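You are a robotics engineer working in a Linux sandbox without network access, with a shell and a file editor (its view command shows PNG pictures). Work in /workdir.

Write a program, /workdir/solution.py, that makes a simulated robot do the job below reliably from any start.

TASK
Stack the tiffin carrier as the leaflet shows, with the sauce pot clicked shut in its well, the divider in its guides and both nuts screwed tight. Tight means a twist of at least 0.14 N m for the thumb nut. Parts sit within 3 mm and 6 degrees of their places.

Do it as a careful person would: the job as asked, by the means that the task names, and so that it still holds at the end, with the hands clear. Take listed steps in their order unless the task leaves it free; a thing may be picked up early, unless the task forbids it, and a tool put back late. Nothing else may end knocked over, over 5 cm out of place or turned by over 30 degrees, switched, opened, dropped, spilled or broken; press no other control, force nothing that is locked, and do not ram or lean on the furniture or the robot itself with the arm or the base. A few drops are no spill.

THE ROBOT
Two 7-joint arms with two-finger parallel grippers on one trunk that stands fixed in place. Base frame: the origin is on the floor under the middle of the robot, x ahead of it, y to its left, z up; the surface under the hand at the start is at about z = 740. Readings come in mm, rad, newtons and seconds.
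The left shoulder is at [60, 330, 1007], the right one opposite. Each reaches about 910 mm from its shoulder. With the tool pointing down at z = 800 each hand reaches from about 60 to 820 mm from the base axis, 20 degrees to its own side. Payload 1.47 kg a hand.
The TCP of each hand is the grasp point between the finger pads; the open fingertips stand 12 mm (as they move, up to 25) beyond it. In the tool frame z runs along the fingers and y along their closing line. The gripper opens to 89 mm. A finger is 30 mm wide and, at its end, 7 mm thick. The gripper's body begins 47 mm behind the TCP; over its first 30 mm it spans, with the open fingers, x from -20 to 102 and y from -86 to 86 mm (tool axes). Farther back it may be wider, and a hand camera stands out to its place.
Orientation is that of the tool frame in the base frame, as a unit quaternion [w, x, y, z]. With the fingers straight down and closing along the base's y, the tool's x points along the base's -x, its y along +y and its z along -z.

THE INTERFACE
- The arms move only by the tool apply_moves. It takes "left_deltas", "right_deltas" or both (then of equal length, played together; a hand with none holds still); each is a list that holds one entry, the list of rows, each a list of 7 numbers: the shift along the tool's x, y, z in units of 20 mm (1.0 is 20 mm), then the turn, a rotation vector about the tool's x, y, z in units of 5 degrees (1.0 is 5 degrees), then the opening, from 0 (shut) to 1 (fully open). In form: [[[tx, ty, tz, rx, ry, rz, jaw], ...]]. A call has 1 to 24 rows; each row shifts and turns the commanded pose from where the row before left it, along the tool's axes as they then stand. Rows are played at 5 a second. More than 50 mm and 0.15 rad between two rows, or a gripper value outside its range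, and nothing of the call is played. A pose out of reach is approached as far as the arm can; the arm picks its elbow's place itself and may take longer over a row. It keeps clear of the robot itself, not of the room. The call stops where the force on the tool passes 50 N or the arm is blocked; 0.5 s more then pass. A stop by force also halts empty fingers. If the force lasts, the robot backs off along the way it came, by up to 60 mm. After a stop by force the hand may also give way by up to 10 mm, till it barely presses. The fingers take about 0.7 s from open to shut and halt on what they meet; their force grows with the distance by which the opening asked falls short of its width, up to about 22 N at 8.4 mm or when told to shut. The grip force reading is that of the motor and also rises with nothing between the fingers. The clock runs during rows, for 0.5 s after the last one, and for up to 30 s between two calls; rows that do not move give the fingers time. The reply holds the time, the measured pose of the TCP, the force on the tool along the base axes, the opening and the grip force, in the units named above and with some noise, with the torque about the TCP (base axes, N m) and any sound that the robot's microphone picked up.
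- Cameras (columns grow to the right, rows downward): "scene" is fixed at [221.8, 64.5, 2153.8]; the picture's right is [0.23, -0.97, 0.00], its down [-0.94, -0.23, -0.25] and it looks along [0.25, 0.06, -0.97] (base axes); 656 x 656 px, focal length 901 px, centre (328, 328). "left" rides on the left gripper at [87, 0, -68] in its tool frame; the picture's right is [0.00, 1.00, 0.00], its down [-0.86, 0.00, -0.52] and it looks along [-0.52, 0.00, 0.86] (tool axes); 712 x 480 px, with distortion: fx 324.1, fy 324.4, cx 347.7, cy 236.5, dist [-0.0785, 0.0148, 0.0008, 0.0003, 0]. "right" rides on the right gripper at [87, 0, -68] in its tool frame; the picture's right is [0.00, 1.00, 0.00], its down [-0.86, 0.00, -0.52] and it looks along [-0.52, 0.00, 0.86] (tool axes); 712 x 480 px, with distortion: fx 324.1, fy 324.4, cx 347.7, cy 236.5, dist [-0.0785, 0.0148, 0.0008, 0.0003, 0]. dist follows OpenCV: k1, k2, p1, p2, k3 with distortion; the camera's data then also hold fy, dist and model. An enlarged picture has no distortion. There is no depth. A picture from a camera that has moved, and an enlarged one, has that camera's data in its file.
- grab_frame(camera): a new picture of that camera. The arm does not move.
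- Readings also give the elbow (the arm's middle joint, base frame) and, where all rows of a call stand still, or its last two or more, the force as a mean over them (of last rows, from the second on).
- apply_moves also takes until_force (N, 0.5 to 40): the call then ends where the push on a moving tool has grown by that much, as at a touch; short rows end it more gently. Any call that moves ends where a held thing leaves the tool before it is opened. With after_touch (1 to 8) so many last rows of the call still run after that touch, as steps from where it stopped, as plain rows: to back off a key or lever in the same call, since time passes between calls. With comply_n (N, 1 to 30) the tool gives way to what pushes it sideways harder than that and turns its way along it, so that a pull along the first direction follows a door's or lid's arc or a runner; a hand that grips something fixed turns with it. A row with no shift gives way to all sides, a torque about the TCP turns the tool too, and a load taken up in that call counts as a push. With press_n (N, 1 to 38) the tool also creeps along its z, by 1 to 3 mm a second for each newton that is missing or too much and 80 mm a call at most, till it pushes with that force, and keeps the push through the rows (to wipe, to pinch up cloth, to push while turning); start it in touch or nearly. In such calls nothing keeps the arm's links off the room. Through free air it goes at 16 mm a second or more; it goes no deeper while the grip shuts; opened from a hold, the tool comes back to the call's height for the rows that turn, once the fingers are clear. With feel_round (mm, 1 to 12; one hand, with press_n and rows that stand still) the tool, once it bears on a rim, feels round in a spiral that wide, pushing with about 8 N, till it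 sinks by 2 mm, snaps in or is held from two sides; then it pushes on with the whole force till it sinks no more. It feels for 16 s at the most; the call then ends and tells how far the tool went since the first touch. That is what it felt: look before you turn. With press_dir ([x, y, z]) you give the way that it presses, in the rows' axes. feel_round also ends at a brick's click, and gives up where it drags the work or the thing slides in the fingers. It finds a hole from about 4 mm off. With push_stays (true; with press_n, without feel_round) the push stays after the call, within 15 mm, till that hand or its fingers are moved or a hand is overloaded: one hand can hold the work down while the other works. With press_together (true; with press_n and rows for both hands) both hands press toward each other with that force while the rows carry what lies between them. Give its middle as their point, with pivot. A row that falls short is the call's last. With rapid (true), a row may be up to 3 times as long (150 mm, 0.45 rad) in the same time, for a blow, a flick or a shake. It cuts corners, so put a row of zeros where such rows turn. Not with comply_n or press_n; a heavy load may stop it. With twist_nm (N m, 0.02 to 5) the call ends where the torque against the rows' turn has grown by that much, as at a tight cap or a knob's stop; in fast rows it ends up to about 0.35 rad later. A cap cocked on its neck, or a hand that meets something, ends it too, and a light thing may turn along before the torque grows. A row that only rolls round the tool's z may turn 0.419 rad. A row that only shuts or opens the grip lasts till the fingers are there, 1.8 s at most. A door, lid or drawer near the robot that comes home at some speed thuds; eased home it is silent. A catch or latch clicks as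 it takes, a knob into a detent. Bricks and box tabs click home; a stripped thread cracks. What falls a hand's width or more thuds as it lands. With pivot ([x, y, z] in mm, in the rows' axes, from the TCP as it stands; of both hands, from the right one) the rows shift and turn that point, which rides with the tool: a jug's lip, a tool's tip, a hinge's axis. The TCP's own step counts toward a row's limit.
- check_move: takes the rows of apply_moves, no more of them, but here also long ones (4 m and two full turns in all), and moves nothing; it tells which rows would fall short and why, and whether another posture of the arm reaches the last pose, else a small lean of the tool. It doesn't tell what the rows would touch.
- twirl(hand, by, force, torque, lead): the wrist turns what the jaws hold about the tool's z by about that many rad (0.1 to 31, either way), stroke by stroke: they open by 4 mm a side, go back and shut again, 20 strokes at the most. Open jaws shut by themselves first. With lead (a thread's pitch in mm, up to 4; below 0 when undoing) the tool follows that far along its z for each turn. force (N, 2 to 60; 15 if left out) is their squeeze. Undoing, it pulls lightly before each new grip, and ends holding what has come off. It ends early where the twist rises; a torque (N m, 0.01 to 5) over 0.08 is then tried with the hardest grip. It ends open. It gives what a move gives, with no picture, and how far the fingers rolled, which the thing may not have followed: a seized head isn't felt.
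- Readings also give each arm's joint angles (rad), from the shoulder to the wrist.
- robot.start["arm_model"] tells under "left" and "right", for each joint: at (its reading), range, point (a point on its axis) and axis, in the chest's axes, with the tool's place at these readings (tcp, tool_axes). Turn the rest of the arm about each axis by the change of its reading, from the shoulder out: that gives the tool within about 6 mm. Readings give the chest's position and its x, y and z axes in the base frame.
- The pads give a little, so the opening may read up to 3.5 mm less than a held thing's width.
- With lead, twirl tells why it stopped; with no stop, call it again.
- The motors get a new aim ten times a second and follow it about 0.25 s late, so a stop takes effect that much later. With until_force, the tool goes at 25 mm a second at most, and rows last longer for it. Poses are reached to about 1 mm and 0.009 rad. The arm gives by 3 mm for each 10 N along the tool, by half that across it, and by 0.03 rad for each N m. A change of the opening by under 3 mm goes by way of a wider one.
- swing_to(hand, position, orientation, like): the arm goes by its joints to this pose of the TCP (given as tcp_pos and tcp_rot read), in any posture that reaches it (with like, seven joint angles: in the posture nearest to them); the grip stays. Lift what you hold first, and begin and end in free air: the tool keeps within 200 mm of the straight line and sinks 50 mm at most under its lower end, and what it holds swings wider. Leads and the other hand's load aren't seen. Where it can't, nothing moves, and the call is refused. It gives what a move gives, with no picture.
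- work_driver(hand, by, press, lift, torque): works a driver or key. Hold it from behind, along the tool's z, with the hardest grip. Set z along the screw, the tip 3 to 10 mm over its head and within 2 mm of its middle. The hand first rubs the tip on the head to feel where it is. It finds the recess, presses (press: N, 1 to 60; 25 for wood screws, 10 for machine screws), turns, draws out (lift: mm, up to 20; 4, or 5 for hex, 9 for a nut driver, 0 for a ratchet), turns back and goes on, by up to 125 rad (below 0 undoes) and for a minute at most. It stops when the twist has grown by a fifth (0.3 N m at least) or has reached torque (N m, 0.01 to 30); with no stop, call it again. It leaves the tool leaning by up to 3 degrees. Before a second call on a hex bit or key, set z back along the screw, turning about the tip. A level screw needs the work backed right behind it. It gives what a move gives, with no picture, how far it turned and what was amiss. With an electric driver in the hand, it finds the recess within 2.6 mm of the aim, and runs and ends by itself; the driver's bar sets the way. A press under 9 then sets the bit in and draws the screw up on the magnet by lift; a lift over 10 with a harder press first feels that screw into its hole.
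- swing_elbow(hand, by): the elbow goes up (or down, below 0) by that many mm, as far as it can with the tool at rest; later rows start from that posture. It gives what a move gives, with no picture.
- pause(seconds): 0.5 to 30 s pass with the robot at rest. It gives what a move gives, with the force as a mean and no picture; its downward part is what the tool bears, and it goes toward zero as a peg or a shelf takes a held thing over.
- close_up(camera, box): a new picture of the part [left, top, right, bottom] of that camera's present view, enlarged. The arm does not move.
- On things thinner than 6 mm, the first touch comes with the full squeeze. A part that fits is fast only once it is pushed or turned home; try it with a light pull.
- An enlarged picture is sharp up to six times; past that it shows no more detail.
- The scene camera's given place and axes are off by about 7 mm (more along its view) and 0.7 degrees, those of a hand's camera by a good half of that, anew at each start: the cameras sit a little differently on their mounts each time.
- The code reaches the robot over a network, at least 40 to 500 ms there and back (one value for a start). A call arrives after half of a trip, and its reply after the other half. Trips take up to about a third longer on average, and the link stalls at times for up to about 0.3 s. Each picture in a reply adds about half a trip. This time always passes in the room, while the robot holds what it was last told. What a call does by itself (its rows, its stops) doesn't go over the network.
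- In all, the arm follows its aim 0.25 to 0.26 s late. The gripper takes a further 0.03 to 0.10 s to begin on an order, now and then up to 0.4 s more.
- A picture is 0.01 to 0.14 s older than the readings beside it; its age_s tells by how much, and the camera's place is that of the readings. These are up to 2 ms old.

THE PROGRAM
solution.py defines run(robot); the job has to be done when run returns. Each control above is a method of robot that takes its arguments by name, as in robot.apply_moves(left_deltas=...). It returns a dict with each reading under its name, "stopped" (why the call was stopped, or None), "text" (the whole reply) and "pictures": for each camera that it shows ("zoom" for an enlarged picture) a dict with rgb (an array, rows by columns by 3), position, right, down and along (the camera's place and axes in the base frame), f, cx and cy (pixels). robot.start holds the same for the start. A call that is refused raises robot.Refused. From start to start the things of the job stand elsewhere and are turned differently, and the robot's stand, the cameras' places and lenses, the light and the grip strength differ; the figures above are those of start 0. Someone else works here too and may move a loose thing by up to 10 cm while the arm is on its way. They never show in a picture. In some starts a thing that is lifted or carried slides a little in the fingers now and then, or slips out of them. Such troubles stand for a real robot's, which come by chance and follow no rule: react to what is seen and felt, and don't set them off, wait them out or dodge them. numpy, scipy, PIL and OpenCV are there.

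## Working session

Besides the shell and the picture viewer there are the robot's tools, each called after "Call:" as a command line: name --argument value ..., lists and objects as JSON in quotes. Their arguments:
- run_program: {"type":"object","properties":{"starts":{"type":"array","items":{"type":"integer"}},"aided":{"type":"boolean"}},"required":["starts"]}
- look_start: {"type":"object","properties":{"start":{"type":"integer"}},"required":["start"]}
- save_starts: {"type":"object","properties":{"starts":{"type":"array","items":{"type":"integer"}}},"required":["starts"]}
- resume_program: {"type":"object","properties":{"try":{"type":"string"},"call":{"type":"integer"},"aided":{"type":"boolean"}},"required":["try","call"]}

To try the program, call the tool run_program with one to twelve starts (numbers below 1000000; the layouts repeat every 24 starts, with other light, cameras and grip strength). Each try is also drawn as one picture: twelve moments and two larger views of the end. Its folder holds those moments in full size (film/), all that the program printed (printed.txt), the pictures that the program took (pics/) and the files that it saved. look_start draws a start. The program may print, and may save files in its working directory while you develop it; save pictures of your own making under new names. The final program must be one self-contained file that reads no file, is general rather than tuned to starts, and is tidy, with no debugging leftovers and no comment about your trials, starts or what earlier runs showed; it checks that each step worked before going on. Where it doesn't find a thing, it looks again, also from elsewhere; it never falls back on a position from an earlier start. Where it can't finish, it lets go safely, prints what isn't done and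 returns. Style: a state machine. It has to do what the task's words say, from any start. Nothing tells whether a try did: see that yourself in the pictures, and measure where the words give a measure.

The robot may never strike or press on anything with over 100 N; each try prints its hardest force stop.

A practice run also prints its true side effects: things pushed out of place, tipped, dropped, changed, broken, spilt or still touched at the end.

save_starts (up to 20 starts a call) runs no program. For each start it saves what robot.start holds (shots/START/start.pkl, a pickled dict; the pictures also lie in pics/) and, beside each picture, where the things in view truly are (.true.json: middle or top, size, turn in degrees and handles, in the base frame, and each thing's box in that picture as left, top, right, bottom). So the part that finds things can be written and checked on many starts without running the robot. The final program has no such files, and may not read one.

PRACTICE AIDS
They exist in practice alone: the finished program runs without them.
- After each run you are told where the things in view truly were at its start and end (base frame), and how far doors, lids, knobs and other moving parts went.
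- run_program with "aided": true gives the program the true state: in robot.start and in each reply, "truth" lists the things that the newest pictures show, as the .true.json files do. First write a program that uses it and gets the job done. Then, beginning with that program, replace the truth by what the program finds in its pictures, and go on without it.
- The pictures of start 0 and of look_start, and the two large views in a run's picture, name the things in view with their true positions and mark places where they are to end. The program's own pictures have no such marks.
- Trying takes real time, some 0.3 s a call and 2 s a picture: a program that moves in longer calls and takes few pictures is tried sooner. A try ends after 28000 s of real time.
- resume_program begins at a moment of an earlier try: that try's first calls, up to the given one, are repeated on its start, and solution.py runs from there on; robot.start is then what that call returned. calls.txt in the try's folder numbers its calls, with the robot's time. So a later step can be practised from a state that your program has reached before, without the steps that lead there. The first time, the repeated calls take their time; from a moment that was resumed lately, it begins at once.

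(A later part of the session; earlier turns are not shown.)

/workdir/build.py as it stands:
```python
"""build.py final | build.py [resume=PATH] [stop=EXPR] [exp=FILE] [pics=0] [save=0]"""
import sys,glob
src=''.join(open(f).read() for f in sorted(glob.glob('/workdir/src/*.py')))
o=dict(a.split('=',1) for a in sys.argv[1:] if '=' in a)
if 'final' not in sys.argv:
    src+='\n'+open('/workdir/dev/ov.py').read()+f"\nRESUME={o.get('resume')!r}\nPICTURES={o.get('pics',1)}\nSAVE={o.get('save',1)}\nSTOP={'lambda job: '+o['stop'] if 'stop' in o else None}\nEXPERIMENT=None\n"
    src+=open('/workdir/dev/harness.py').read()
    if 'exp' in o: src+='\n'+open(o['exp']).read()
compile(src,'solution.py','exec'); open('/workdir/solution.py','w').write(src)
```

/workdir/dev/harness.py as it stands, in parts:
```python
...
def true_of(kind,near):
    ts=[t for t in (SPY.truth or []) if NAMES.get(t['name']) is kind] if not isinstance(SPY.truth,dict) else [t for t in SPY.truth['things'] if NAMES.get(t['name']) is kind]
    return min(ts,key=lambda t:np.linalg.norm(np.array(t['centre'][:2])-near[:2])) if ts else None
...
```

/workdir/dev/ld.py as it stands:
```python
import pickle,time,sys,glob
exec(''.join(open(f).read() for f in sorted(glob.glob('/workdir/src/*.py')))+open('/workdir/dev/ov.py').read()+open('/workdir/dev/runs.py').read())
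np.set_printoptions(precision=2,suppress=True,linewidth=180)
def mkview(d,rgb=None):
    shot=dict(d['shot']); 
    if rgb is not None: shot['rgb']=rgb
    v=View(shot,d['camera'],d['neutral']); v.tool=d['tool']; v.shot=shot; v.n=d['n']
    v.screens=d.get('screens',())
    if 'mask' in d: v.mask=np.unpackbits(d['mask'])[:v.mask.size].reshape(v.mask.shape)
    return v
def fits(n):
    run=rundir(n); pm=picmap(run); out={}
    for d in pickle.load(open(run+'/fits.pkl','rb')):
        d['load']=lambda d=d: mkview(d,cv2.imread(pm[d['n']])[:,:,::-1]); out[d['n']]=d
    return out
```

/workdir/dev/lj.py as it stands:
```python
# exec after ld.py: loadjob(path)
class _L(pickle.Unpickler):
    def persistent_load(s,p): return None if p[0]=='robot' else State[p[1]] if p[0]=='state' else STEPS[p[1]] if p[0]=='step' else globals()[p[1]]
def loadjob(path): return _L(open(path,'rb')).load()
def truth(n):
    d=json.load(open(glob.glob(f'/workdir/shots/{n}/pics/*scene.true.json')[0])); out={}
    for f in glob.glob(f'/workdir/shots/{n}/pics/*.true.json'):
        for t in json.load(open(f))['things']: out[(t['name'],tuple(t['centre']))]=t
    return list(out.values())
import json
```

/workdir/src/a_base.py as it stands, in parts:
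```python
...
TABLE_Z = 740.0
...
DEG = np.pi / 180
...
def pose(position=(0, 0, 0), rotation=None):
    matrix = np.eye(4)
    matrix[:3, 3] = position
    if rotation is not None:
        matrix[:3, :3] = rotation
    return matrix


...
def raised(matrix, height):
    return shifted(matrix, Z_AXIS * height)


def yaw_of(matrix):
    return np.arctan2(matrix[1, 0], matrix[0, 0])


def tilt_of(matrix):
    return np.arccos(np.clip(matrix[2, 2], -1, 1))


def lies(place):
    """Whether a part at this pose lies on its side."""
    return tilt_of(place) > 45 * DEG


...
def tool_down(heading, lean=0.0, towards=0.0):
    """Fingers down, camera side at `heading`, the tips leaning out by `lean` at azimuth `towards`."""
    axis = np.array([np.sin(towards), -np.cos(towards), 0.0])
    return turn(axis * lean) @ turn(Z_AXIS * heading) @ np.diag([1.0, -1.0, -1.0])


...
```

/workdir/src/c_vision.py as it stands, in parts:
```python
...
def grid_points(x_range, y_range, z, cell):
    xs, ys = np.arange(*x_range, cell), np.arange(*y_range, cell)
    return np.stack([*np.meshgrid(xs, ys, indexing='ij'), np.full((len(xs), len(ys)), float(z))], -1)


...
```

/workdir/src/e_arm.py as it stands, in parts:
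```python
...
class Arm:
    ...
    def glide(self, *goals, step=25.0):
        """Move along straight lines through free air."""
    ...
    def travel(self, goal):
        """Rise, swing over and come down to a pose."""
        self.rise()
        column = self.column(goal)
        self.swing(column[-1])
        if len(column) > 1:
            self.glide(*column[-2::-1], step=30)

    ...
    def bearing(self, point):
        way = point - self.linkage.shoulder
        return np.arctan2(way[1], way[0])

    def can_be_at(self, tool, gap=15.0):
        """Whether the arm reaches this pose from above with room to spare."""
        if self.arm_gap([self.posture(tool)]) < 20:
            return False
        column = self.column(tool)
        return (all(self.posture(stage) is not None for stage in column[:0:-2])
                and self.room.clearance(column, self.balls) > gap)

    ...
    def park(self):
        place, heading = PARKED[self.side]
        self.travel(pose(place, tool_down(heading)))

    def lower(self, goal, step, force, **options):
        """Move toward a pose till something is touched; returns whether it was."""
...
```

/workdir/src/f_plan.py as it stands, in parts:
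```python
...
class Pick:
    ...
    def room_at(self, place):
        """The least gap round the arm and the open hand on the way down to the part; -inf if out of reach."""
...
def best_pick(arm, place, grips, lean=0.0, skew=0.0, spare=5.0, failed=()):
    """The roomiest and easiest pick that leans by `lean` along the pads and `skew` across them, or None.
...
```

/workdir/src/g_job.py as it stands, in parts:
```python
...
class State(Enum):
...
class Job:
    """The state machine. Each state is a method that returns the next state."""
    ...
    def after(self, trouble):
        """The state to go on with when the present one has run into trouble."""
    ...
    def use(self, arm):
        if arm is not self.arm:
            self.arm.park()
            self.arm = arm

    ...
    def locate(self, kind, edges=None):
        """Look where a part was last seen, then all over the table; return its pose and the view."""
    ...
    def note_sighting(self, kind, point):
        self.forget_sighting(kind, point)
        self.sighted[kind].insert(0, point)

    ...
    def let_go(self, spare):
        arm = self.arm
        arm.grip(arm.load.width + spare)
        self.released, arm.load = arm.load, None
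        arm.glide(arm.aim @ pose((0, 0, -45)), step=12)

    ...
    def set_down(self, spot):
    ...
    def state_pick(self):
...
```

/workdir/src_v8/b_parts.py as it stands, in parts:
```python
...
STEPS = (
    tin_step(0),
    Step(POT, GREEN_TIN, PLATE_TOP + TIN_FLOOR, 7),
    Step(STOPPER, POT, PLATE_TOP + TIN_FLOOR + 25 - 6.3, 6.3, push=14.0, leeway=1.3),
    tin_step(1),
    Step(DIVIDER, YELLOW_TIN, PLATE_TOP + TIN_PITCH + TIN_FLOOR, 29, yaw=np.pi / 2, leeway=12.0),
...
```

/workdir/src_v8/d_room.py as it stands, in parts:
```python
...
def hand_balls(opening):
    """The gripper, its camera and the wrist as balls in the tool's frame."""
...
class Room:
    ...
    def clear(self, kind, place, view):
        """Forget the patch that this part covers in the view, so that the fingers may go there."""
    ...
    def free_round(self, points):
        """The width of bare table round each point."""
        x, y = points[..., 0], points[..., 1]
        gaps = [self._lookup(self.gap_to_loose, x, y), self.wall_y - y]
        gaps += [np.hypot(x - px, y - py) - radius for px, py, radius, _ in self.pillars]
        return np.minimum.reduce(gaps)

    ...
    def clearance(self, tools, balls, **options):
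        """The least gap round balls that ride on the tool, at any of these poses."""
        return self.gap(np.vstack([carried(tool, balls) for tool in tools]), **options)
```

```bash
cd /workdir; cat src/c_vision.py
```

```text
# -------------------------------------------------------------------------------------- vision

# Colours as (hue, hue tolerance, least and most saturation) in log(R/G), log(B/G) from neutral.
COLOURS = {
    'steel': (0, 360, -1, 0.105), 'cream': (0, 360, -1, 0.125), 'pale': (0, 360, -1, 0.145),
    'table': (-53, 22, 0.125, 0.28), 'wood': (-42, 11, 0.36, 0.72), 'orange': (-54, 11, 0.76, 9),
    'gold': (-79, 12, 0.55, 9), 'red': (-10, 15, 0.5, 9), 'pink': (2, 22, 0.25, 0.66),
    'green': (-134, 32, 0.2, 9), 'blue': (134, 22, 0.42, 9), 'navy': (128, 28, 0.16, 0.42),
}
TABLE_TINT = np.array([0.115, -0.155])


def log_tint(rgb):
    logs = np.log(rgb + 4.0)
    return np.stack([logs[..., 0] - logs[..., 1], logs[..., 2] - logs[..., 1]], -1)


def grid_points(x_range, y_range, z, cell):
    xs, ys = np.arange(*x_range, cell), np.arange(*y_range, cell)
    return np.stack([*np.meshgrid(xs, ys, indexing='ij'), np.full((len(xs), len(ys)), float(z))], -1)


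def gripper_boxes(opening):
    """What a hand camera sees of its own gripper, as ranges along the tool's axes."""
    half, tip = opening / 2, tip_reach(opening)
    boxes = [((-22, 22), (-54, 54), (-50, -44))]
    for side in (-1, 1):
        boxes += [((-16, 16), (side * (half - 0.5), side * (half + 14)), (tip - 40, tip + 1)),
                  ((-14, 14), (side * (half / 2), side * (half + 32)), (-46, tip - 37))]
    return boxes


class View:
    """A picture, with the place of its camera and what may hide things in it.

    That is the hand's own gripper, and `screens`: upright cylinders as (x, y, radius, top).
    """

    def __init__(self, shot, camera, neutral=(0.0, 0.0), tool=None, opening=0.0):
        self.rgb = cv2.GaussianBlur(np.asarray(shot['rgb'], np.float32), (0, 0), 0.9)
        self.size = np.array(self.rgb.shape[1::-1])
        self.camera, self.neutral, self.tool, self.screens = camera, np.array(neutral), tool, ()
        self.focal = np.array([shot['f'], shot.get('fy', shot['f'])])
        self.centre = np.array([shot['cx'], shot['cy']]) - 0.5
        self.dist = np.array(shot['dist'], float) if 'dist' in shot else np.zeros(5)
        self.mask = np.zeros(self.rgb.shape[:2], np.uint8)
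        for box in gripper_boxes(opening) if tool is not None else ():
            self.hide(moved(tool, list(itertools.product(*box))))

    @property
    def eye(self):
        return self.camera[:3, 3]

    def depth(self, points):
        return (points - self.eye) @ self.camera[:3, 2]

    def project(self, points):
        local = (points - self.eye) @ self.camera[:3, :3]
        flat = local[..., :2] / np.maximum(local[..., 2:], 1e-3)
        r2 = np.minimum((flat ** 2).sum(-1, keepdims=True), 4.0)
        return self.centre + self.focal * flat * (1 + self.dist[0] * r2 + self.dist[1] * r2 ** 2)

    def inside(self, pixels, margin=0):
        return ((pixels >= margin) & (pixels <= self.size - 1 - margin)).all(-1)

    def hidden(self, pixels):
        """Which pixels show this camera's own fingers or gripper body."""
        columns, rows = np.clip(np.rint(pixels), 0, self.size - 1).astype(int).T
        return self.mask[rows, columns].T > 0

    def hide(self, points):
        """Count the outline of these points as hidden."""
        corners = np.clip(self.project(points), -3e4, 3e4).astype(np.int32)
        cv2.fillConvexPoly(self.mask, cv2.convexHull(corners), 1)

    def screened(self, points, x, y, radius, top):
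        """Which points lie behind the wall of an upright cylinder."""
        start, ray = points[..., :2] - (x, y), self.eye - points
        a, b, c = (ray[..., :2] ** 2).sum(-1), (start * ray[..., :2]).sum(-1), (start ** 2).sum(-1) - radius ** 2
        share = (-b - np.sign(c) * np.sqrt(np.abs(b * b - a * c))) / np.maximum(a, 1e-9)
        return (b * b > a * c) & (share > 0) & (share < 1) & (points[..., 2] + share * ray[..., 2] < top)

    def shows(self, points, margin=2):
        pixels = self.project(points)
        shown = self.inside(pixels, margin) & ~self.hidden(pixels)
        for screen in self.screens:
            shown &= ~self.screened(points, *screen)
        return shown

    def sample(self, pixels):
        grid = pixels.astype(np.float32).reshape(len(pixels), -1, 2)
        colours = cv2.remap(self.rgb, grid, None, cv2.INTER_LINEAR, borderMode=cv2.BORDER_REPLICATE)
        return colours.reshape(pixels.shape[:-1] + (3,))

    def likeness(self, rgb, colour):
        """How much each of these pixels has the named colour, from 0 to 1."""
        hue, tolerance, least, most = COLOURS[colour]
        tint = log_tint(rgb) - self.neutral
        strength = np.hypot(tint[..., 0], tint[..., 1])
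        off = np.abs(wrap(np.arctan2(tint[..., 1], tint[..., 0]) / DEG - hue, 360))
        margins = [(tolerance - off) / 6, (strength - least) / 0.05, (most - strength) / 0.05]
        return np.clip(0.5 + np.minimum.reduce(margins), 0, 1)

    def share(self, points, colour):
        """The share of these points that have the colour; nan if too few of them show."""
        seen = self.shows(points)
        if seen.sum() < max(3, 0.25 * len(points)):
            return np.nan
        return float(self.likeness(self.sample(self.project(points[seen])), colour).mean())


class Plan:
    """A view redrawn as seen from straight above, true to scale at one height."""

    def __init__(self, view, z, cell=1.5):
        self.view, self.z, self.cell = view, z, cell
        rough = grid_points(WORK_X, WORK_Y, z, 20)
        hits = rough[view.inside(view.project(rough))]
        if not len(hits):
            hits = rough[0, :1]
        self.points = grid_points(*zip(hits.min(0)[:2] - 20, hits.max(0)[:2] + 20), z, cell)
        pixels = view.project(self.points)
        self.seen = view.shows(self.points, 0)
        self.rgb = view.sample(pixels)

    def likeness(self, colour):
        return self.view.likeness(self.rgb, colour).astype(np.float32) * self.seen

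    def blobs(self, colour, bridge=0.0):
        """Each patch of the colour that lies wholly in view, as (middle, yaw, length, width, area).

        Gaps of up to `bridge` mm do not part a patch.
        """
        coloured = self.likeness(colour) > 0.5
        joined = ndimage.maximum_filter(coloured, 1 + int(bridge / self.cell))
        labels = ndimage.label(joined, np.ones((3, 3)))[0] * coloured
        rim = ~ndimage.binary_erosion(self.seen)
        for number, box in enumerate(ndimage.find_objects(labels), 1):
            patch = labels[box] == number
            if patch.sum() * self.cell ** 2 < 80 or (patch & rim[box]).sum() * self.cell > 12:
                continue
            middle, (length, width), angle = cv2.minAreaRect(self.points[box][patch][:, :2].astype(np.float32))
            if width > length:
                length, width, angle = width, length, angle + 90
            yield (np.array([*middle, self.z]), angle * DEG, length + self.cell, width + self.cell,
                   patch.sum() * self.cell ** 2)

    def discs(self, radius):
        """The middles of uncoloured discs of this radius, the clearest first."""
        steps = np.arange(-round((radius + 10) / self.cell), round((radius + 10) / self.cell) + 1)
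        distance = np.hypot(*np.meshgrid(steps, steps)) * self.cell
        plain, seen = self.likeness('pale'), self.seen.astype(np.float32)
        shares = []
        for low, high in ((radius - 22, radius - 2), (radius + 2, radius + 9)):
            band = ((distance > low) & (distance < high)).astype(np.float32)
            total, count = (cv2.filter2D(a, -1, band, borderType=cv2.BORDER_CONSTANT) for a in (plain, seen))
            shares.append(np.where(count > 0.7 * band.sum(), total / np.maximum(count, 1), np.nan))
        score = np.nan_to_num(shares[0] - shares[1])
        peaks = (score > 0.3) & (score == ndimage.maximum_filter(score, int(60 / self.cell)))
        return self.points[peaks][np.argsort(-score[peaks])]


def ear_yaw(view, middle):
    """The direction of the two steel ears round this point, and how plainly they show."""
    patch = np.array([[x, y, 0.0] for x in (-77, -74, -63, 63, 74, 77) for y in (-8, -4, 4, 8)])
    beside = np.array([[x, y, 0.0] for x in (-76, -68, 68, 76) for y in (-18, 18)])
    yaws = np.arange(0, np.pi, 2 * DEG)
    scores = np.array([[view.share(moved(level_pose(middle, yaw), marks), 'cream')
                        for marks in (patch, beside)] for yaw in yaws])
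    scores = ndimage.uniform_filter1d(np.nan_to_num(scores[:, 0] - 0.7 * scores[:, 1]), 3, mode='wrap')
    return yaws[scores.argmax()], scores.max()


def tin_colour(view, place):
    """Which tin this is, by the colour of its outside; None if too little of that shows."""
    first, last = facing(moved(inverse(place), view.eye), TIN_OUTSIDE)
    wall = moved(place, np.vstack([ring(TIN_OUTSIDE, z, 30, first, last) for z in (18, 26, 34)]))
    shares = np.nan_to_num([view.share(wall, kind.colour) for kind in TINS])
    return TINS[shares.argmax()] if shares.max() > 0.2 else None


def neutral_tint(view):
    """The tint that grey things have in this camera, taken from the table's wood."""
    plan = Plan(view, TABLE_Z, 8)
    tints = log_tint(plan.rgb[plan.seen])
    tints = tints[(np.abs(tints - [0.29, -0.29]) < 0.21).all(1)]
    table = np.median(tints, 0)
    return np.median(tints[np.linalg.norm(tints - table, axis=1) < 0.06], 0) - TABLE_TINT


def spot(view, kind):
    """Rough poses of all parts on the table that may be of this kind."""
    found = []
    if kind is FRAME:
        for middle in Plan(view, TABLE_Z + PLATE_TOP).discs(60):
            yaw, score = ear_yaw(view, middle)
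            place = level_pose([*middle[:2], TABLE_Z], yaw)
            if score > 0.25 and tin_colour(view, place) is None:
                found.append(place)
    elif kind in TINS:
        for middle in Plan(view, TABLE_Z + TIN_HEIGHT).discs(TIN_INSIDE):
            yaw, score = ear_yaw(view, middle - Z_AXIS * (TIN_HEIGHT - EAR_TOP))
            place = level_pose([*middle[:2], TABLE_Z], yaw)
            if score > 0.25 and tin_colour(view, place) in (kind, None):
                found.append(place)
    else:
        found = spot_by_colour(view, kind, TABLE_Z)
    return found


# For parts found by their colour: its height, the range of length and width, and the filled share.
BLOB_SHAPES = {
    POT: (12.5, (30, 70), (27, 46), 0.5), STOPPER: (10, (30, 50), (28, 44), 0.6),
    NUT: (12, (20, 42), (15, 33), 0.55), LID: (15, (27, 58), (24, 42), 0.5),
    HANDLE: (35, (50, 80), (10, 38), 0.55), DIVIDER: (18, (75, 150), (1.5, 55), 0.3),
}
HOLDER_FLOOR = 4.0


def spot_by_colour(view, kind, floor):
    """Rough poses of the parts of a kind that stand on the height `floor`."""
    found = []
    z, lengths, widths, filled = BLOB_SHAPES[kind]
    for middle, yaw, length, width, area in Plan(view, floor + z).blobs(kind.colour, 15 if kind is DIVIDER else 0):
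        place = level_pose([*middle[:2], floor + (HOLDER_FLOOR if kind is DIVIDER else 0)], yaw)
        if (lengths[0] < length < lengths[1] and widths[0] < width < widths[1]
                and area > filled * length * width and surroundings_fit(view, kind, place)):
            found.append(place)
    return found


def surroundings_fit(view, kind, place):
    if kind is LID:
        return view.share(moved(place, ring(42, 6)), 'cream') > 0.6
    around = moved(place, ring(kind.radius + 12, kind.height / 2))
    return view.share(around, kind.colour) < 0.2 and view.share(around, 'table') > 0.3


def spot_carrier(view, stacked):
    """Rough poses of the frame under these parts, given as (kind, pose): by its handle, or its top tin."""
    kind, top = [(kind, place[2, 3]) for kind, place in stacked if kind in (*TINS, HANDLE)][-1]
    if kind is HANDLE:
        return [raised(place, TABLE_Z - top) for place in spot_by_colour(view, HANDLE, top)]
    found = []
    for middle in Plan(view, top + TIN_HEIGHT).discs(TIN_INSIDE):
        yaw, score = ear_yaw(view, middle - Z_AXIS * (TIN_HEIGHT - EAR_TOP))
        if score > 0.25:
            found.append(level_pose([*middle[:2], TABLE_Z], yaw))
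    return found


def edge_points(edges, place, eye):
    return moved(place, np.vstack([edge.points for edge in edges(moved(inverse(place), eye))]))


class Trace:
    """The edge strength that a view shows across each edge point of a model at a guessed pose."""
    STEP = 0.5

    def __init__(self, view, edges, place, reach):
        groups = edges(moved(inverse(place), view.eye))
        points = moved(place, np.vstack([g.points for g in groups]))
        along, outward = (np.vstack([getattr(g, key) for g in groups]) @ place[:3, :3].T
                          for key in ('along', 'outward'))
        colours = np.concatenate([[g.colour] * len(g.points) for g in groups])
        pixels = view.project(points)
        normals = unit(view.project(points + 0.05 * along) - pixels) @ np.array([[0, 1], [-1, 0]])
        normals *= np.sign(((view.project(points + 0.05 * outward) - pixels) * normals).sum(1))[:, None]
        keep = view.shows(points, 6)
        self.view, self.points, self.pixels, self.normals = view, points[keep], pixels[keep], normals[keep]
        self.per_mm = view.focal[0] / np.maximum(view.depth(self.points), 20)
        self.half = int((reach * self.per_mm.max(initial=1) + 4) / self.STEP)
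        self.offsets = np.arange(-self.half, self.half + 1) * self.STEP
        self.strength = np.zeros((0, len(self.offsets)))
        if keep.any():
            self.strength = self._strength(colours[keep])

    def _strength(self, colours):
        lines = self.pixels[:, None] + self.offsets[None, :, None] * self.normals[:, None]
        rgb = self.view.sample(lines)
        slope = np.linalg.norm(ndimage.gaussian_filter1d(rgb, 1.5, axis=1, order=1), axis=2) / self.STEP
        strength = slope / (0.02 * rgb.mean(2) + 1.0)
        for colour in set(colours) - {'any'}:
            rows = colours == colour
            like = self.view.likeness(ndimage.uniform_filter1d(rgb[rows], 3, axis=1), colour)
            weight = (0.25 + 0.75 * np.roll(like, 6, 1)) * (1 - 0.6 * np.roll(like, -6, 1))
            strength[rows] *= ndimage.gaussian_filter1d(weight, 4, axis=1)
        self.slope = slope
        return strength * (self.view.inside(lines, 2) & ~self.view.hidden(lines))

    def gain(self, twists, origin):
        """Pixels that each point moves across its edge for a unit of each twist about `origin`."""
        speeds = twists[:, None, :3] + np.cross(twists[:, None, 3:], self.points - origin)
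        shift = self.view.project(self.points + 1e-3 * speeds) - self.pixels
        return (shift * self.normals).sum(-1).T / 1e-3

    def support(self, shifts, slack):
        """How well the edges show if the points move by each column of `shifts`."""
        width = max(1, int(slack * np.median(self.per_mm) / self.STEP))
        soft = self.strength / (self.strength + 1.5)
        soft = ndimage.uniform_filter1d(ndimage.maximum_filter1d(soft, width, axis=1), width, axis=1)
        index = np.clip(np.rint(shifts / self.STEP).astype(int) + self.half, 0, 2 * self.half)
        return np.take_along_axis(soft, index, 1).sum(0)

    def nearest(self, reach):
        """The offset of the likeliest edge near each point, and whether there is one."""
        spread = np.maximum(reach * self.per_mm, 2.0)[:, None]
        peaks = (self.slope >= np.roll(self.slope, 1, 1)) & (self.slope >= np.roll(self.slope, -1, 1))
        score = peaks * np.sqrt(self.strength) * np.exp(-(self.offsets / spread) ** 2)
        best = np.clip(score.argmax(1), 1, 2 * self.half - 1)
        left, middle, right = (np.take_along_axis(self.slope, best[:, None] + k, 1)[:, 0] for k in (-1, 0, 1))
        fine = np.clip(0.5 * (left - right) / np.minimum(left - 2 * middle + right, -1e-6), -1, 1)
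        return self.offsets[best] + fine * self.STEP, score.max(1) > 0.4


def freedom(axes, shift=(0, 0, 0), rotation=(0, 0, 0)):
    """Twists along and about the given axes, each as large as the pose may be off that way."""
    twists = [np.r_[axes[:3, k] * size, 0, 0, 0] for k, size in enumerate(shift) if size]
    return np.array(twists + [np.r_[0, 0, 0, axes[:3, k] * size] for k, size in enumerate(rotation) if size])


def twisted(place, twist, origin):
    spin = turn(twist[3:])
    return pose(origin + twist[:3] + spin @ (place[:3, 3] - origin), spin @ place[:3, :3])


def search(views, edges, place, twists, origin, reach):
    """The pose on a grid over the given twists at which the model's edges show best."""
    steps = np.linspace(-1, 1, 41 if len(twists) < 3 else 21)
    grid = np.array(list(itertools.product(steps, repeat=len(twists))))
    support = -0.5 * (grid ** 2).sum(1)
    for view in views:
        trace = Trace(view, edges, place, 1.8 * reach)
        if len(trace.points):
            support += trace.support(trace.gain(twists, origin) @ grid.T, reach * (steps[1] - steps[0]))
    return twisted(place, grid[support.argmax()] @ twists, origin)


def edge_rows(trace, reach):
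    """Each point's offset from its edge in pixels, and the weight that it deserves."""
    offsets, found = trace.nearest(reach)
    sigma = np.maximum(0.5, 0.3 * reach * trace.per_mm)
    return offsets, found / (sigma * (1 + (offsets / sigma) ** 2 / 4))


def fit(views, edges, guess, loose, fine=None, origin=None):
    """Fit a model to the views: a search over the twists `loose`, then least squares over `fine`.

    Returns the pose and the share of the model's visible edges that the pictures bear out.
    """
    origin = guess[:3, 3] if origin is None else origin
    fine = loose if fine is None else fine
    reach = np.linalg.norm(loose[:, :3], axis=1).max()
    place = search(views, edges, guess, loose, origin, reach)
    place = search(views, edges, place, 0.3 * loose, origin, 0.3 * reach)
    total, agree = np.zeros(len(fine)), []
    for reach in (1.2, 0.8, 0.6, 0.4, 0.4):
        rows, wanted, agree = [np.eye(len(fine))], [-total], []
        for trace in (Trace(view, edges, place, 2 * reach) for view in views):
            if len(trace.points):
                offsets, weights = edge_rows(trace, reach)
                rows.append(trace.gain(fine, origin) * weights[:, None])
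                wanted.append(offsets * weights)
                agree += list((weights > 0) & (np.abs(offsets) < np.maximum(1.2, 0.35 * trace.per_mm)))
        step = np.linalg.lstsq(np.vstack(rows), np.concatenate(wanted), rcond=None)[0]
        total += step
        place = twisted(place, step @ fine, origin)
    return place, np.sum(agree) / max(len(agree), 30)


def on_table(kind, slack=6.0):
    """The ways in which a rough pose of a part that stands level may be off."""
    return freedom(np.eye(3), (slack, slack, 0), (0, 0, 0 if kind.round else slack / kind.radius))


def fit_level(view, kind, guess, slack, edges=None):
    """Fit a part that stands level. The divider's thin ends are found only once its sides have been."""
    place, agreement = fit([view], edges or kind.edges, guess, on_table(kind, slack))
    if kind is DIVIDER:
        return fit([view], kind.edges, place, freedom(place, (2 * slack, 1, 0), (0, 0, 0.02)))
    return place, agreement


def fit_tipped(view, kind):
    """Fits of a part that lies on its side to the patches of its colour in the view."""
    tipped, loose = TIPPED[kind], freedom(np.eye(3), (4, 4, 0), (0, 0, 0.27 if kind.round else 0.08))
    for middle, yaw, *_ in Plan(view, TABLE_Z + tipped.height, 0.5).blobs(kind.colour):
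        for extra in np.radians(range(0, 360, 30 if kind.round else 180)):
            yield fit([view], kind.edges, tipped.at(middle, yaw + extra), loose, origin=middle)


def fit_roughly(view, kind, guess, slack):
    """Fit a part that stands level to a view whose camera may be off along its own axis too."""
    place = fit([view], kind.edges, guess, on_table(kind, slack))[0]
    return fit([view], kind.edges, place, freedom(view.camera, (slack / 3, slack / 3, 1.2 * slack)),
               freedom(np.eye(3), (slack, slack, slack), np.array([0.002, 0.002, 0.01]) * slack))


def adjust_camera(views, edges, places):
    """One adjustment of a camera's mount, and of the pose of the part that it saw.

    `places` are the part's poses as fitted in each view alone. Returns the common pose and the
    share of the edges that agree with it; the views take over the new mount.
    """
    mount = inverse(views[0].tool) @ views[0].camera
    place = level_pose([*np.mean([p[:2, 3] for p in places], 0), TABLE_Z], yaw_of(places[0]))
    of_part = freedom(np.eye(3), (20, 20, 0.3), (0, 0, 0.1))
    traces = [Trace(view, edges, alone, 1.2) for view, alone in zip(views, places)]
    sightings = []
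    for trace, alone in zip(traces, places):
        offsets, weights = edge_rows(trace, 0.5)
        sightings.append((moved(inverse(alone), trace.points), trace.pixels + offsets[:, None] * trace.normals,
                          0.15 * weights))
    total = np.zeros(10)
    for _ in range(4):
        rows, wanted, agree = [np.eye(10)], [-total], []
        for view, trace, (points, seen, weights) in zip(views, traces, sightings):
            trace.points = moved(place, points)
            trace.pixels = view.project(trace.points)
            offsets = ((seen - trace.pixels) * trace.normals).sum(1)
            of_camera = freedom(view.camera, (5, 5, 5), (0.01, 0.01, 0.01))
            gains = [trace.gain(of_part, place[:3, 3]), -trace.gain(of_camera, view.eye)]
            rows.append(np.hstack(gains) * weights[:, None])
            wanted.append(offsets * weights)
            agree += list(np.abs(offsets) < 0.5 * trace.per_mm)
        step = np.linalg.lstsq(np.vstack(rows), np.concatenate(wanted), rcond=None)[0]
        total += step
        place = twisted(place, step[:4] @ of_part, place[:3, 3])
        mount = mount @ pose(5 * step[4:7], turn(0.01 * step[7:]))
        for view in views:
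            view.camera = view.tool @ mount
    return place, np.mean(agree)


def calibrate(views, tin):
    """Correct the views' camera from how they show a tin; returns the share of edges that agree."""
    for slack in (15, 4, 2, 1):
        places = [fit_roughly(view, PINK_TIN, tin, slack)[0] for view in views]
        tin, agreement = adjust_camera(views, tin_edges, places)
    return agreement


def clarity(view, edges, place):
    """How strongly the model's edges show at this pose."""
    trace = Trace(view, edges, place, 1.0)
    near = np.abs(trace.offsets) <= 0.35 * trace.per_mm[:, None]
    return np.log1p(trace.strength * near).max(1).sum() / max(len(near), 30)


def slides(kind, tool, hold, size):
    """The twists by which a part may slide along the pads, out of them, and tip between them.

    A tin turns as its curved wall slides along.
    """
    twists = freedom(tool, (size, 0, size), (0, 0.02 * size, 0))
    if kind in TINS:
        twists[0, 3:] = tool[:3, 2] * size / hold[1, 3]
    return twists


def read_hold(view, kind, guess, slack):
    """A held part's pose in the tool's frame as the picture has it, and how well the edges agree."""
    fine = np.vstack([slides(kind, view.tool, guess, 2), freedom(view.tool, (0.7, 0.3, 0), (0.01, 0, 0.01))])
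    pads = moved(view.tool, [0, 0, tip_reach(kind.grips[0].width) - 7])
    place, agreement = fit([view], kind.edges, view.tool @ guess, slides(kind, view.tool, guess, slack), fine, pads)
    return inverse(view.tool) @ place, agreement


def follow_hold(view, kind, before):
    """A held part's pose in the tool's frame, and how well the edges agree; `before` unless it has plainly slid.

    Things behind the part may pass for its edges, so the wide search is made only where the narrow one leaves doubt.
    """
    readings = [read_hold(view, kind, before, 4)]
    if readings[0][1] < 0.8 or not alike(readings[0][0], before, 2, 3 * DEG):
        readings.append(read_hold(view, kind, before, 10))
    then, *now = (clarity(view, kind.edges, view.tool @ hold) for hold in (before, *(hold for hold, _ in readings)))
    (seen, agreement), best = max(zip(readings, now), key=lambda entry: entry[0][1] * entry[1])
    return seen if agreement > 0.6 and best > then + 0.25 else before, agreement
```

```bash
cd /workdir; cat > dev/x10.py <<'EOF'
def until(job, cond):
    while not cond():
        if job.state in (State.GIVE_UP, State.FINISH, State.DONE): return False
        try: job.state = getattr(job, 'state_' + job.state.name.lower())()
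        except Trouble as t: job.state = job.after(t)
    return True
def say_truth(job, kind, tag):
    t = true_of(kind, job.place[:3,3]); print('!! ', tag, kind.name, 'est', job.place[:3,3].round(1), 'yaw', round(yaw_of(job.place)/DEG), 'tilt', round(tilt_of(job.place)/DEG), 'true', t and (t['centre'], t.get('turn')))
def take(job, kind, grips, leans):
    job.use(job.left)
    job.place, view = job.locate(kind); job.room.clear(kind, job.place, view); say_truth(job, kind, 'found')
    grips = grips(job.place)
    if grips is None: return None
    for lean in leans:
        for arm in (job.left, job.right)[:1 + (job.place[1,3] < 160)]:
            pick = best_pick(arm, job.place, grips, lean*DEG)
            if pick:
                job.pick = pick; pick.relayed = True; job.spot = job.place; job.state = State.PICK; job.state_pick(); return pick
def points_for(job, kind, rng, arm):
    pts = grid_points((400, 700), (-120, 380 if arm is job.left else 60), TABLE_Z, 20).reshape(-1, 3)
    w = job.room.free_round(pts); return pts[np.argsort(-np.minimum(w, 110) + 10*rng.random(len(w)))][:150]
def tip_over(job, kind, rng):
    pick = take(job, kind, lambda p: kind.grips[-1:], (-20, -10, 0, 10, 20))
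    if pick is None: print('!! no pick'); return False
    arm = pick.arm
    for p in points_for(job, kind, rng, arm):
        for h in rng.permutation(np.arange(-90, 91, 15)):
            h = arm.bearing(p) + h*DEG
            tool = pose(p + [0,0,22], tool_down(h, 64*DEG, h))
            if arm.can_be_at(raised(tool, 50), 6) and arm.can_be_at(tool, -np.inf) and job.room.clearance([tool, tool @ pose((0,0,-45))], hand_balls(pick.opening)) > 6:
                try: arm.travel(raised(tool, 50))
                except NoWay: continue
                arm.lower(raised(tool, -12), 3, 3); arm.glide(raised(arm.aim, 2)); job.note_sighting(kind, p); job.let_go(18); return True
    print('!! no spot'); job.set_down(job.place); return False
def relay(job, kind, rng):
    pick = take(job, kind, lambda p: TIPPED[kind].grips if lies(p) else None, LEANS)
    if pick is None: print('!! no relay'); return
    for p in points_for(job, kind, rng, pick.arm):
        for y in rng.permutation(np.arange(0, 360, 20))[:4]:
            target = TIPPED[kind].at(p, y*DEG)
            if pick.room_at(target) > 6 and pick.arm.can_be_at(raised(target @ pick.on_part, 60), -np.inf):
                job.set_down(target); return
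    job.set_down(job.place)
def exp(job):
    rng = np.random.default_rng(int(abs(job.left.tool[1,3])*10))
    until(job, lambda: job.state is State.FIND_PART)
    for index in (7, 8):
        Job.step = property(lambda s: STEPS[index]); kind = STEPS[index].kind
        job.troubles, job.failed = 0, []
        try:
            if not tip_over(job, kind, rng): continue
            if rng.random() < 0.6: relay(job, kind, rng)
            job.state = State.FIND_PART
        except Trouble as t:
            print('!! exp trouble', t); job.state = State.RECOVER
        while until(job, lambda: job.state is State.PICK):
            say_truth(job, kind, 'pick')
            if not job.pick.relayed: break
            try: job.state = job.state_pick()
            except Trouble as t: job.state = job.after(t)
        print('!! END', kind.name, job.state.name)
    job.arm.park()
EXPERIMENT=exp
EOF
python3 build.py exp=dev/x10.py; sed -n 1,200p dev/fake.py | head -120; python3 -c "
import json,glob
f=sorted(glob.glob('/workdir/shots/0/*.true.json')+glob.glob('/workdir/shots/0/pics/*.true.json'))[0]
print(open(f).read()[:700])"
```

```text
"""Kinematic stand-in: ideal arm, truth instead of vision. python3 dev/fake.py [starts]"""
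exec(open('/workdir/dev/ld.py').read()+open('/workdir/dev/lj.py').read())
import io,contextlib,traceback
NAMES={'tiffin frame':FRAME,'green tiffin tin':GREEN_TIN,'yellow tiffin tin':YELLOW_TIN,'pink tiffin tin':PINK_TIN,'divider':DIVIDER,'sauce pot':POT,'sauce pot stopper':STOPPER,'tiffin lid':LID,'tiffin handle':HANDLE,'thumb nut':NUT}
class Refused(Exception): pass
class Fake:
    Refused=Refused
    def __init__(s,n,jitter=0):
        s.start=pickle.load(open(f'/workdir/shots/{n}/start.pkl','rb')); s.v=dict(s.start); s.v['text']=''; s.v['stopped']=None; s.t=0; s.calls=0; s.pics=0; s.held=None; s.notes=[]
        s.things=[]
        for t in truth(n):
            k=NAMES.get(t['name']) or Kind(t['name'],'',None,((0,25,t['size'][2]),) if 'holder' not in t['name'] else ((-20,24,16),(20,24,16)))
            s.things.append([k,level_pose([*t['centre'][:2],t['foot_top_z'][0]],t['yaw']*DEG)])
        s.small=np.zeros((8,8,3),np.uint8)
    def arm(s,side): return s.job.left if side=='left' else s.job.right
    def put(s,side,T,q):
        s.v=dict(s.v); s.v[side+'_tcp_pos']=T[:3,3]; s.v[side+'_tcp_rot']=np.roll(Rotation.from_matrix(T[:3,:3]).as_quat(),1); s.v[side+'_joint angles']=q; s.v['stopped']=None
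        if s.held: s.held[0][1]=T@s.held[1]
    def pause(s,seconds): s.t+=seconds+.6; s.calls+=1; s.v=dict(s.v,stopped=None,left_ft_torque=[0,0,.3]); return s.v
    def swing_to(s,hand,position,orientation,like):
        s.t+=4; s.calls+=1; s.put(hand,pose(position,Rotation.from_quat(np.roll(orientation,-1)).as_matrix()),np.array(like)); return s.v
    def apply_moves(s,left_deltas=None,right_deltas=None,until_force=None,**k):
        side='left' if left_deltas else 'right'; a=s.arm(side); T=a.tool; q=a.reading('joint angles'); s.calls+=1; s.t+=.8; stop=None
        for r in (left_deltas or right_deltas)[0]:
            s.t+=.2; T=T@pose(np.array(r[:3])*20,turn(np.array(r[3:6])*5*DEG))
            assert np.linalg.norm(r[:3])*20<=50 and np.linalg.norm(r[3:6])*5*DEG<=(.15 if any(r[:5]) else .419),r
            if 'twist_nm' in k and (T@s.job.released.hold)[2,3]<s.job.seat[2,3]+1.05: stop='twist'; break
            if until_force and s.held:
                floor=s.job.seat[2,3]+THREAD_RUN*(s.held[0][0] is NUT) if s.job.state in(State.ENTER,State.SEAT,State.SCREW) else s.job.spot[2,3] if s.job.state is State.SET_DOWN else TABLE_Z
                z=(T@s.held[1])[2,3]
                if z<floor: T=raised(T,floor-z); stop='touch'; break
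            if np.any(r[:6]):
                p=a.posture(T)
                if p is None: s.notes.append(f'unreachable row {s.job.state.name} {s.job.step.kind.name} {T[:3,3].round()} stretch {a.linkage.stretch(T):.0f}')
                else: q=p
        s.put(side,T,q); w=r[6]*89
        if w==0 and not s.held and s.job.state is State.PICK:
            th=min((t for t in s.things if t[0] is s.job.step.kind),key=lambda t:np.linalg.norm(t[1][:3,3]-T[:3,3])); th[1]=th[1]@s.job.pick.tip; s.held=(th,inverse(T)@th[1],s.job.pick.grip.width)
        if w>0: s.held=None
        s.v[side+'_width']=s.held[2] if s.held else max(w,25*(s.job.state is State.SCREW)); s.v['stopped']=stop; return s.v
    def grab_frame(s,camera): s.pics+=1; return {'pictures':{camera:s.start['pictures'][camera]}}
    def close_up(s,camera,box): s.pics+=1; return {'pictures':{'zoom':s.start['pictures'][camera]}}
_table=Room._table
def fake_table(room,view):
    if R.job.state is State.SURVEY and R.calls==0: return _table(room,view)
    c=room.cells; seen=view.shows(c); free=(c[...,1]<room.wall_y)&~((c[...,0]>850)&(c[...,1]>-20))
    for k,P in R.things:
        if R.held and R.held[0][1] is P: continue
        for x,r,top in k.bulk:
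            for z in np.linspace(0,top,max(2,int(top/10))):
                m=moved(P,[x,0,z]); sc=(view.eye[2]-TABLE_Z)/(view.eye[2]-m[2]); free&=np.linalg.norm(c-(view.eye+sc*(m-view.eye)),axis=-1)>sc*r
    return seen,seen&free
Room._table=fake_table
def spot(view,kind): return [P for k,P in R.things if k is kind and (P[2,3]<746 or lies(P)) and view.shows(moved(P,[[0,0,10]]),20)[0]]
def spot_carrier(view,top): return spot(view,FRAME)
def fit(views,edges,guess,*a): return guess,1.0
def calibrate(views,tin): R.notes.append(f'cal{len(views)}') if len(views)<6 else 0; return 1.0
def tin_colour(view,place,least=0): return min((t for t in R.things if t[0] in TINS),key=lambda t:np.linalg.norm(t[1][:3,3]-place[:3,3]))[0]
View.share=lambda *a:0.0
def clarity(*a): return 1.0
def go(n,mod=None):
    global R
    R=Fake(n)
    if mod: mod(R)
    job=R.job=Job(R); log=[]
    sp=Job.state_pick
    def pick():
        p=job.pick; T=job.place@p.on_part; lean=round(np.arccos(np.clip(-p.on_part[2,2],-1,1))/DEG)
        if p.relayed or lean or p.room_at(job.place)<8: log.append(f"{job.step.kind.name}:{p.arm.side[0]}{lean}{'w%d'%p.grip.width if lies(job.place) else ''}"+(f"s{tilt_of(p.tip)/DEG:.0f}" if tilt_of(p.tip) else '')+('R' if p.relayed else '')+f"g{p.room_at(job.place):.0f}")
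        return sp(job)
    job.state_pick=pick
    out=io.StringIO(); t=time.process_time()
    with contextlib.redirect_stdout(out):
        try: job.run()
        except Exception: print('X:',traceback.format_exc())
    bad=[l for l in out.getvalue().splitlines() if not l.startswith(('height','entered','slid','nut height'))]
    print(n,f'done {len(job.stacked)} t{R.t:.0f} calls {R.calls} pics {R.pics} cpu {time.process_time()-t:.0f}',' '.join(log)); 
    for l in list(dict.fromkeys(bad))[:14]+list(dict.fromkeys(R.notes))[:4]: print('      ',l)
    sys.stdout.flush()
if __name__=='__main__':
    for n in map(int,sys.argv[1:]): go(n)
{"time_s": 0.0, "things": [{"name": "tiffin frame", "centre": [605.0, 175.0, 832.0], "size": [162.0, 120.0, 184.0], "yaw": -86.0, "tilt": 0, "foot_top_z": [740.0, 924.0], "box": [67, 226, 266, 387]}, {"name": "green tiffin tin", "centre": [427.0, 404.0, 762.0], "size": [160.0, 113.0, 45.0], "yaw": -100.0, "tilt": 0, "foot_top_z": [740.0, 785.0], "box": [298, 78, 460, 194]}, {"name": "yellow tiffin tin", "centre": [774.0, 336.0, 762.0], "size": [160.0, 113.0, 45.0], "yaw": -87.0, "tilt": 0, "foot_top_z": [740.0, 785.0], "box": [273, 323, 376, 389]}, {"name": "pink tiffin tin", "centre": [547.0, -111.0, 762.0], "size": [160.0, 113.0, 45.0], "yaw": -106.0, "tilt": 0, "foot_top_z": [740.0, 785.0
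```

```bash
cd /workdir; sed -i "s/t.get('turn'))/t.get('yaw'), t.get('tilt'))/" dev/x10.py; python3 build.py exp=dev/x10.py; cp -r src src_v9
```

```text
(no output)
```

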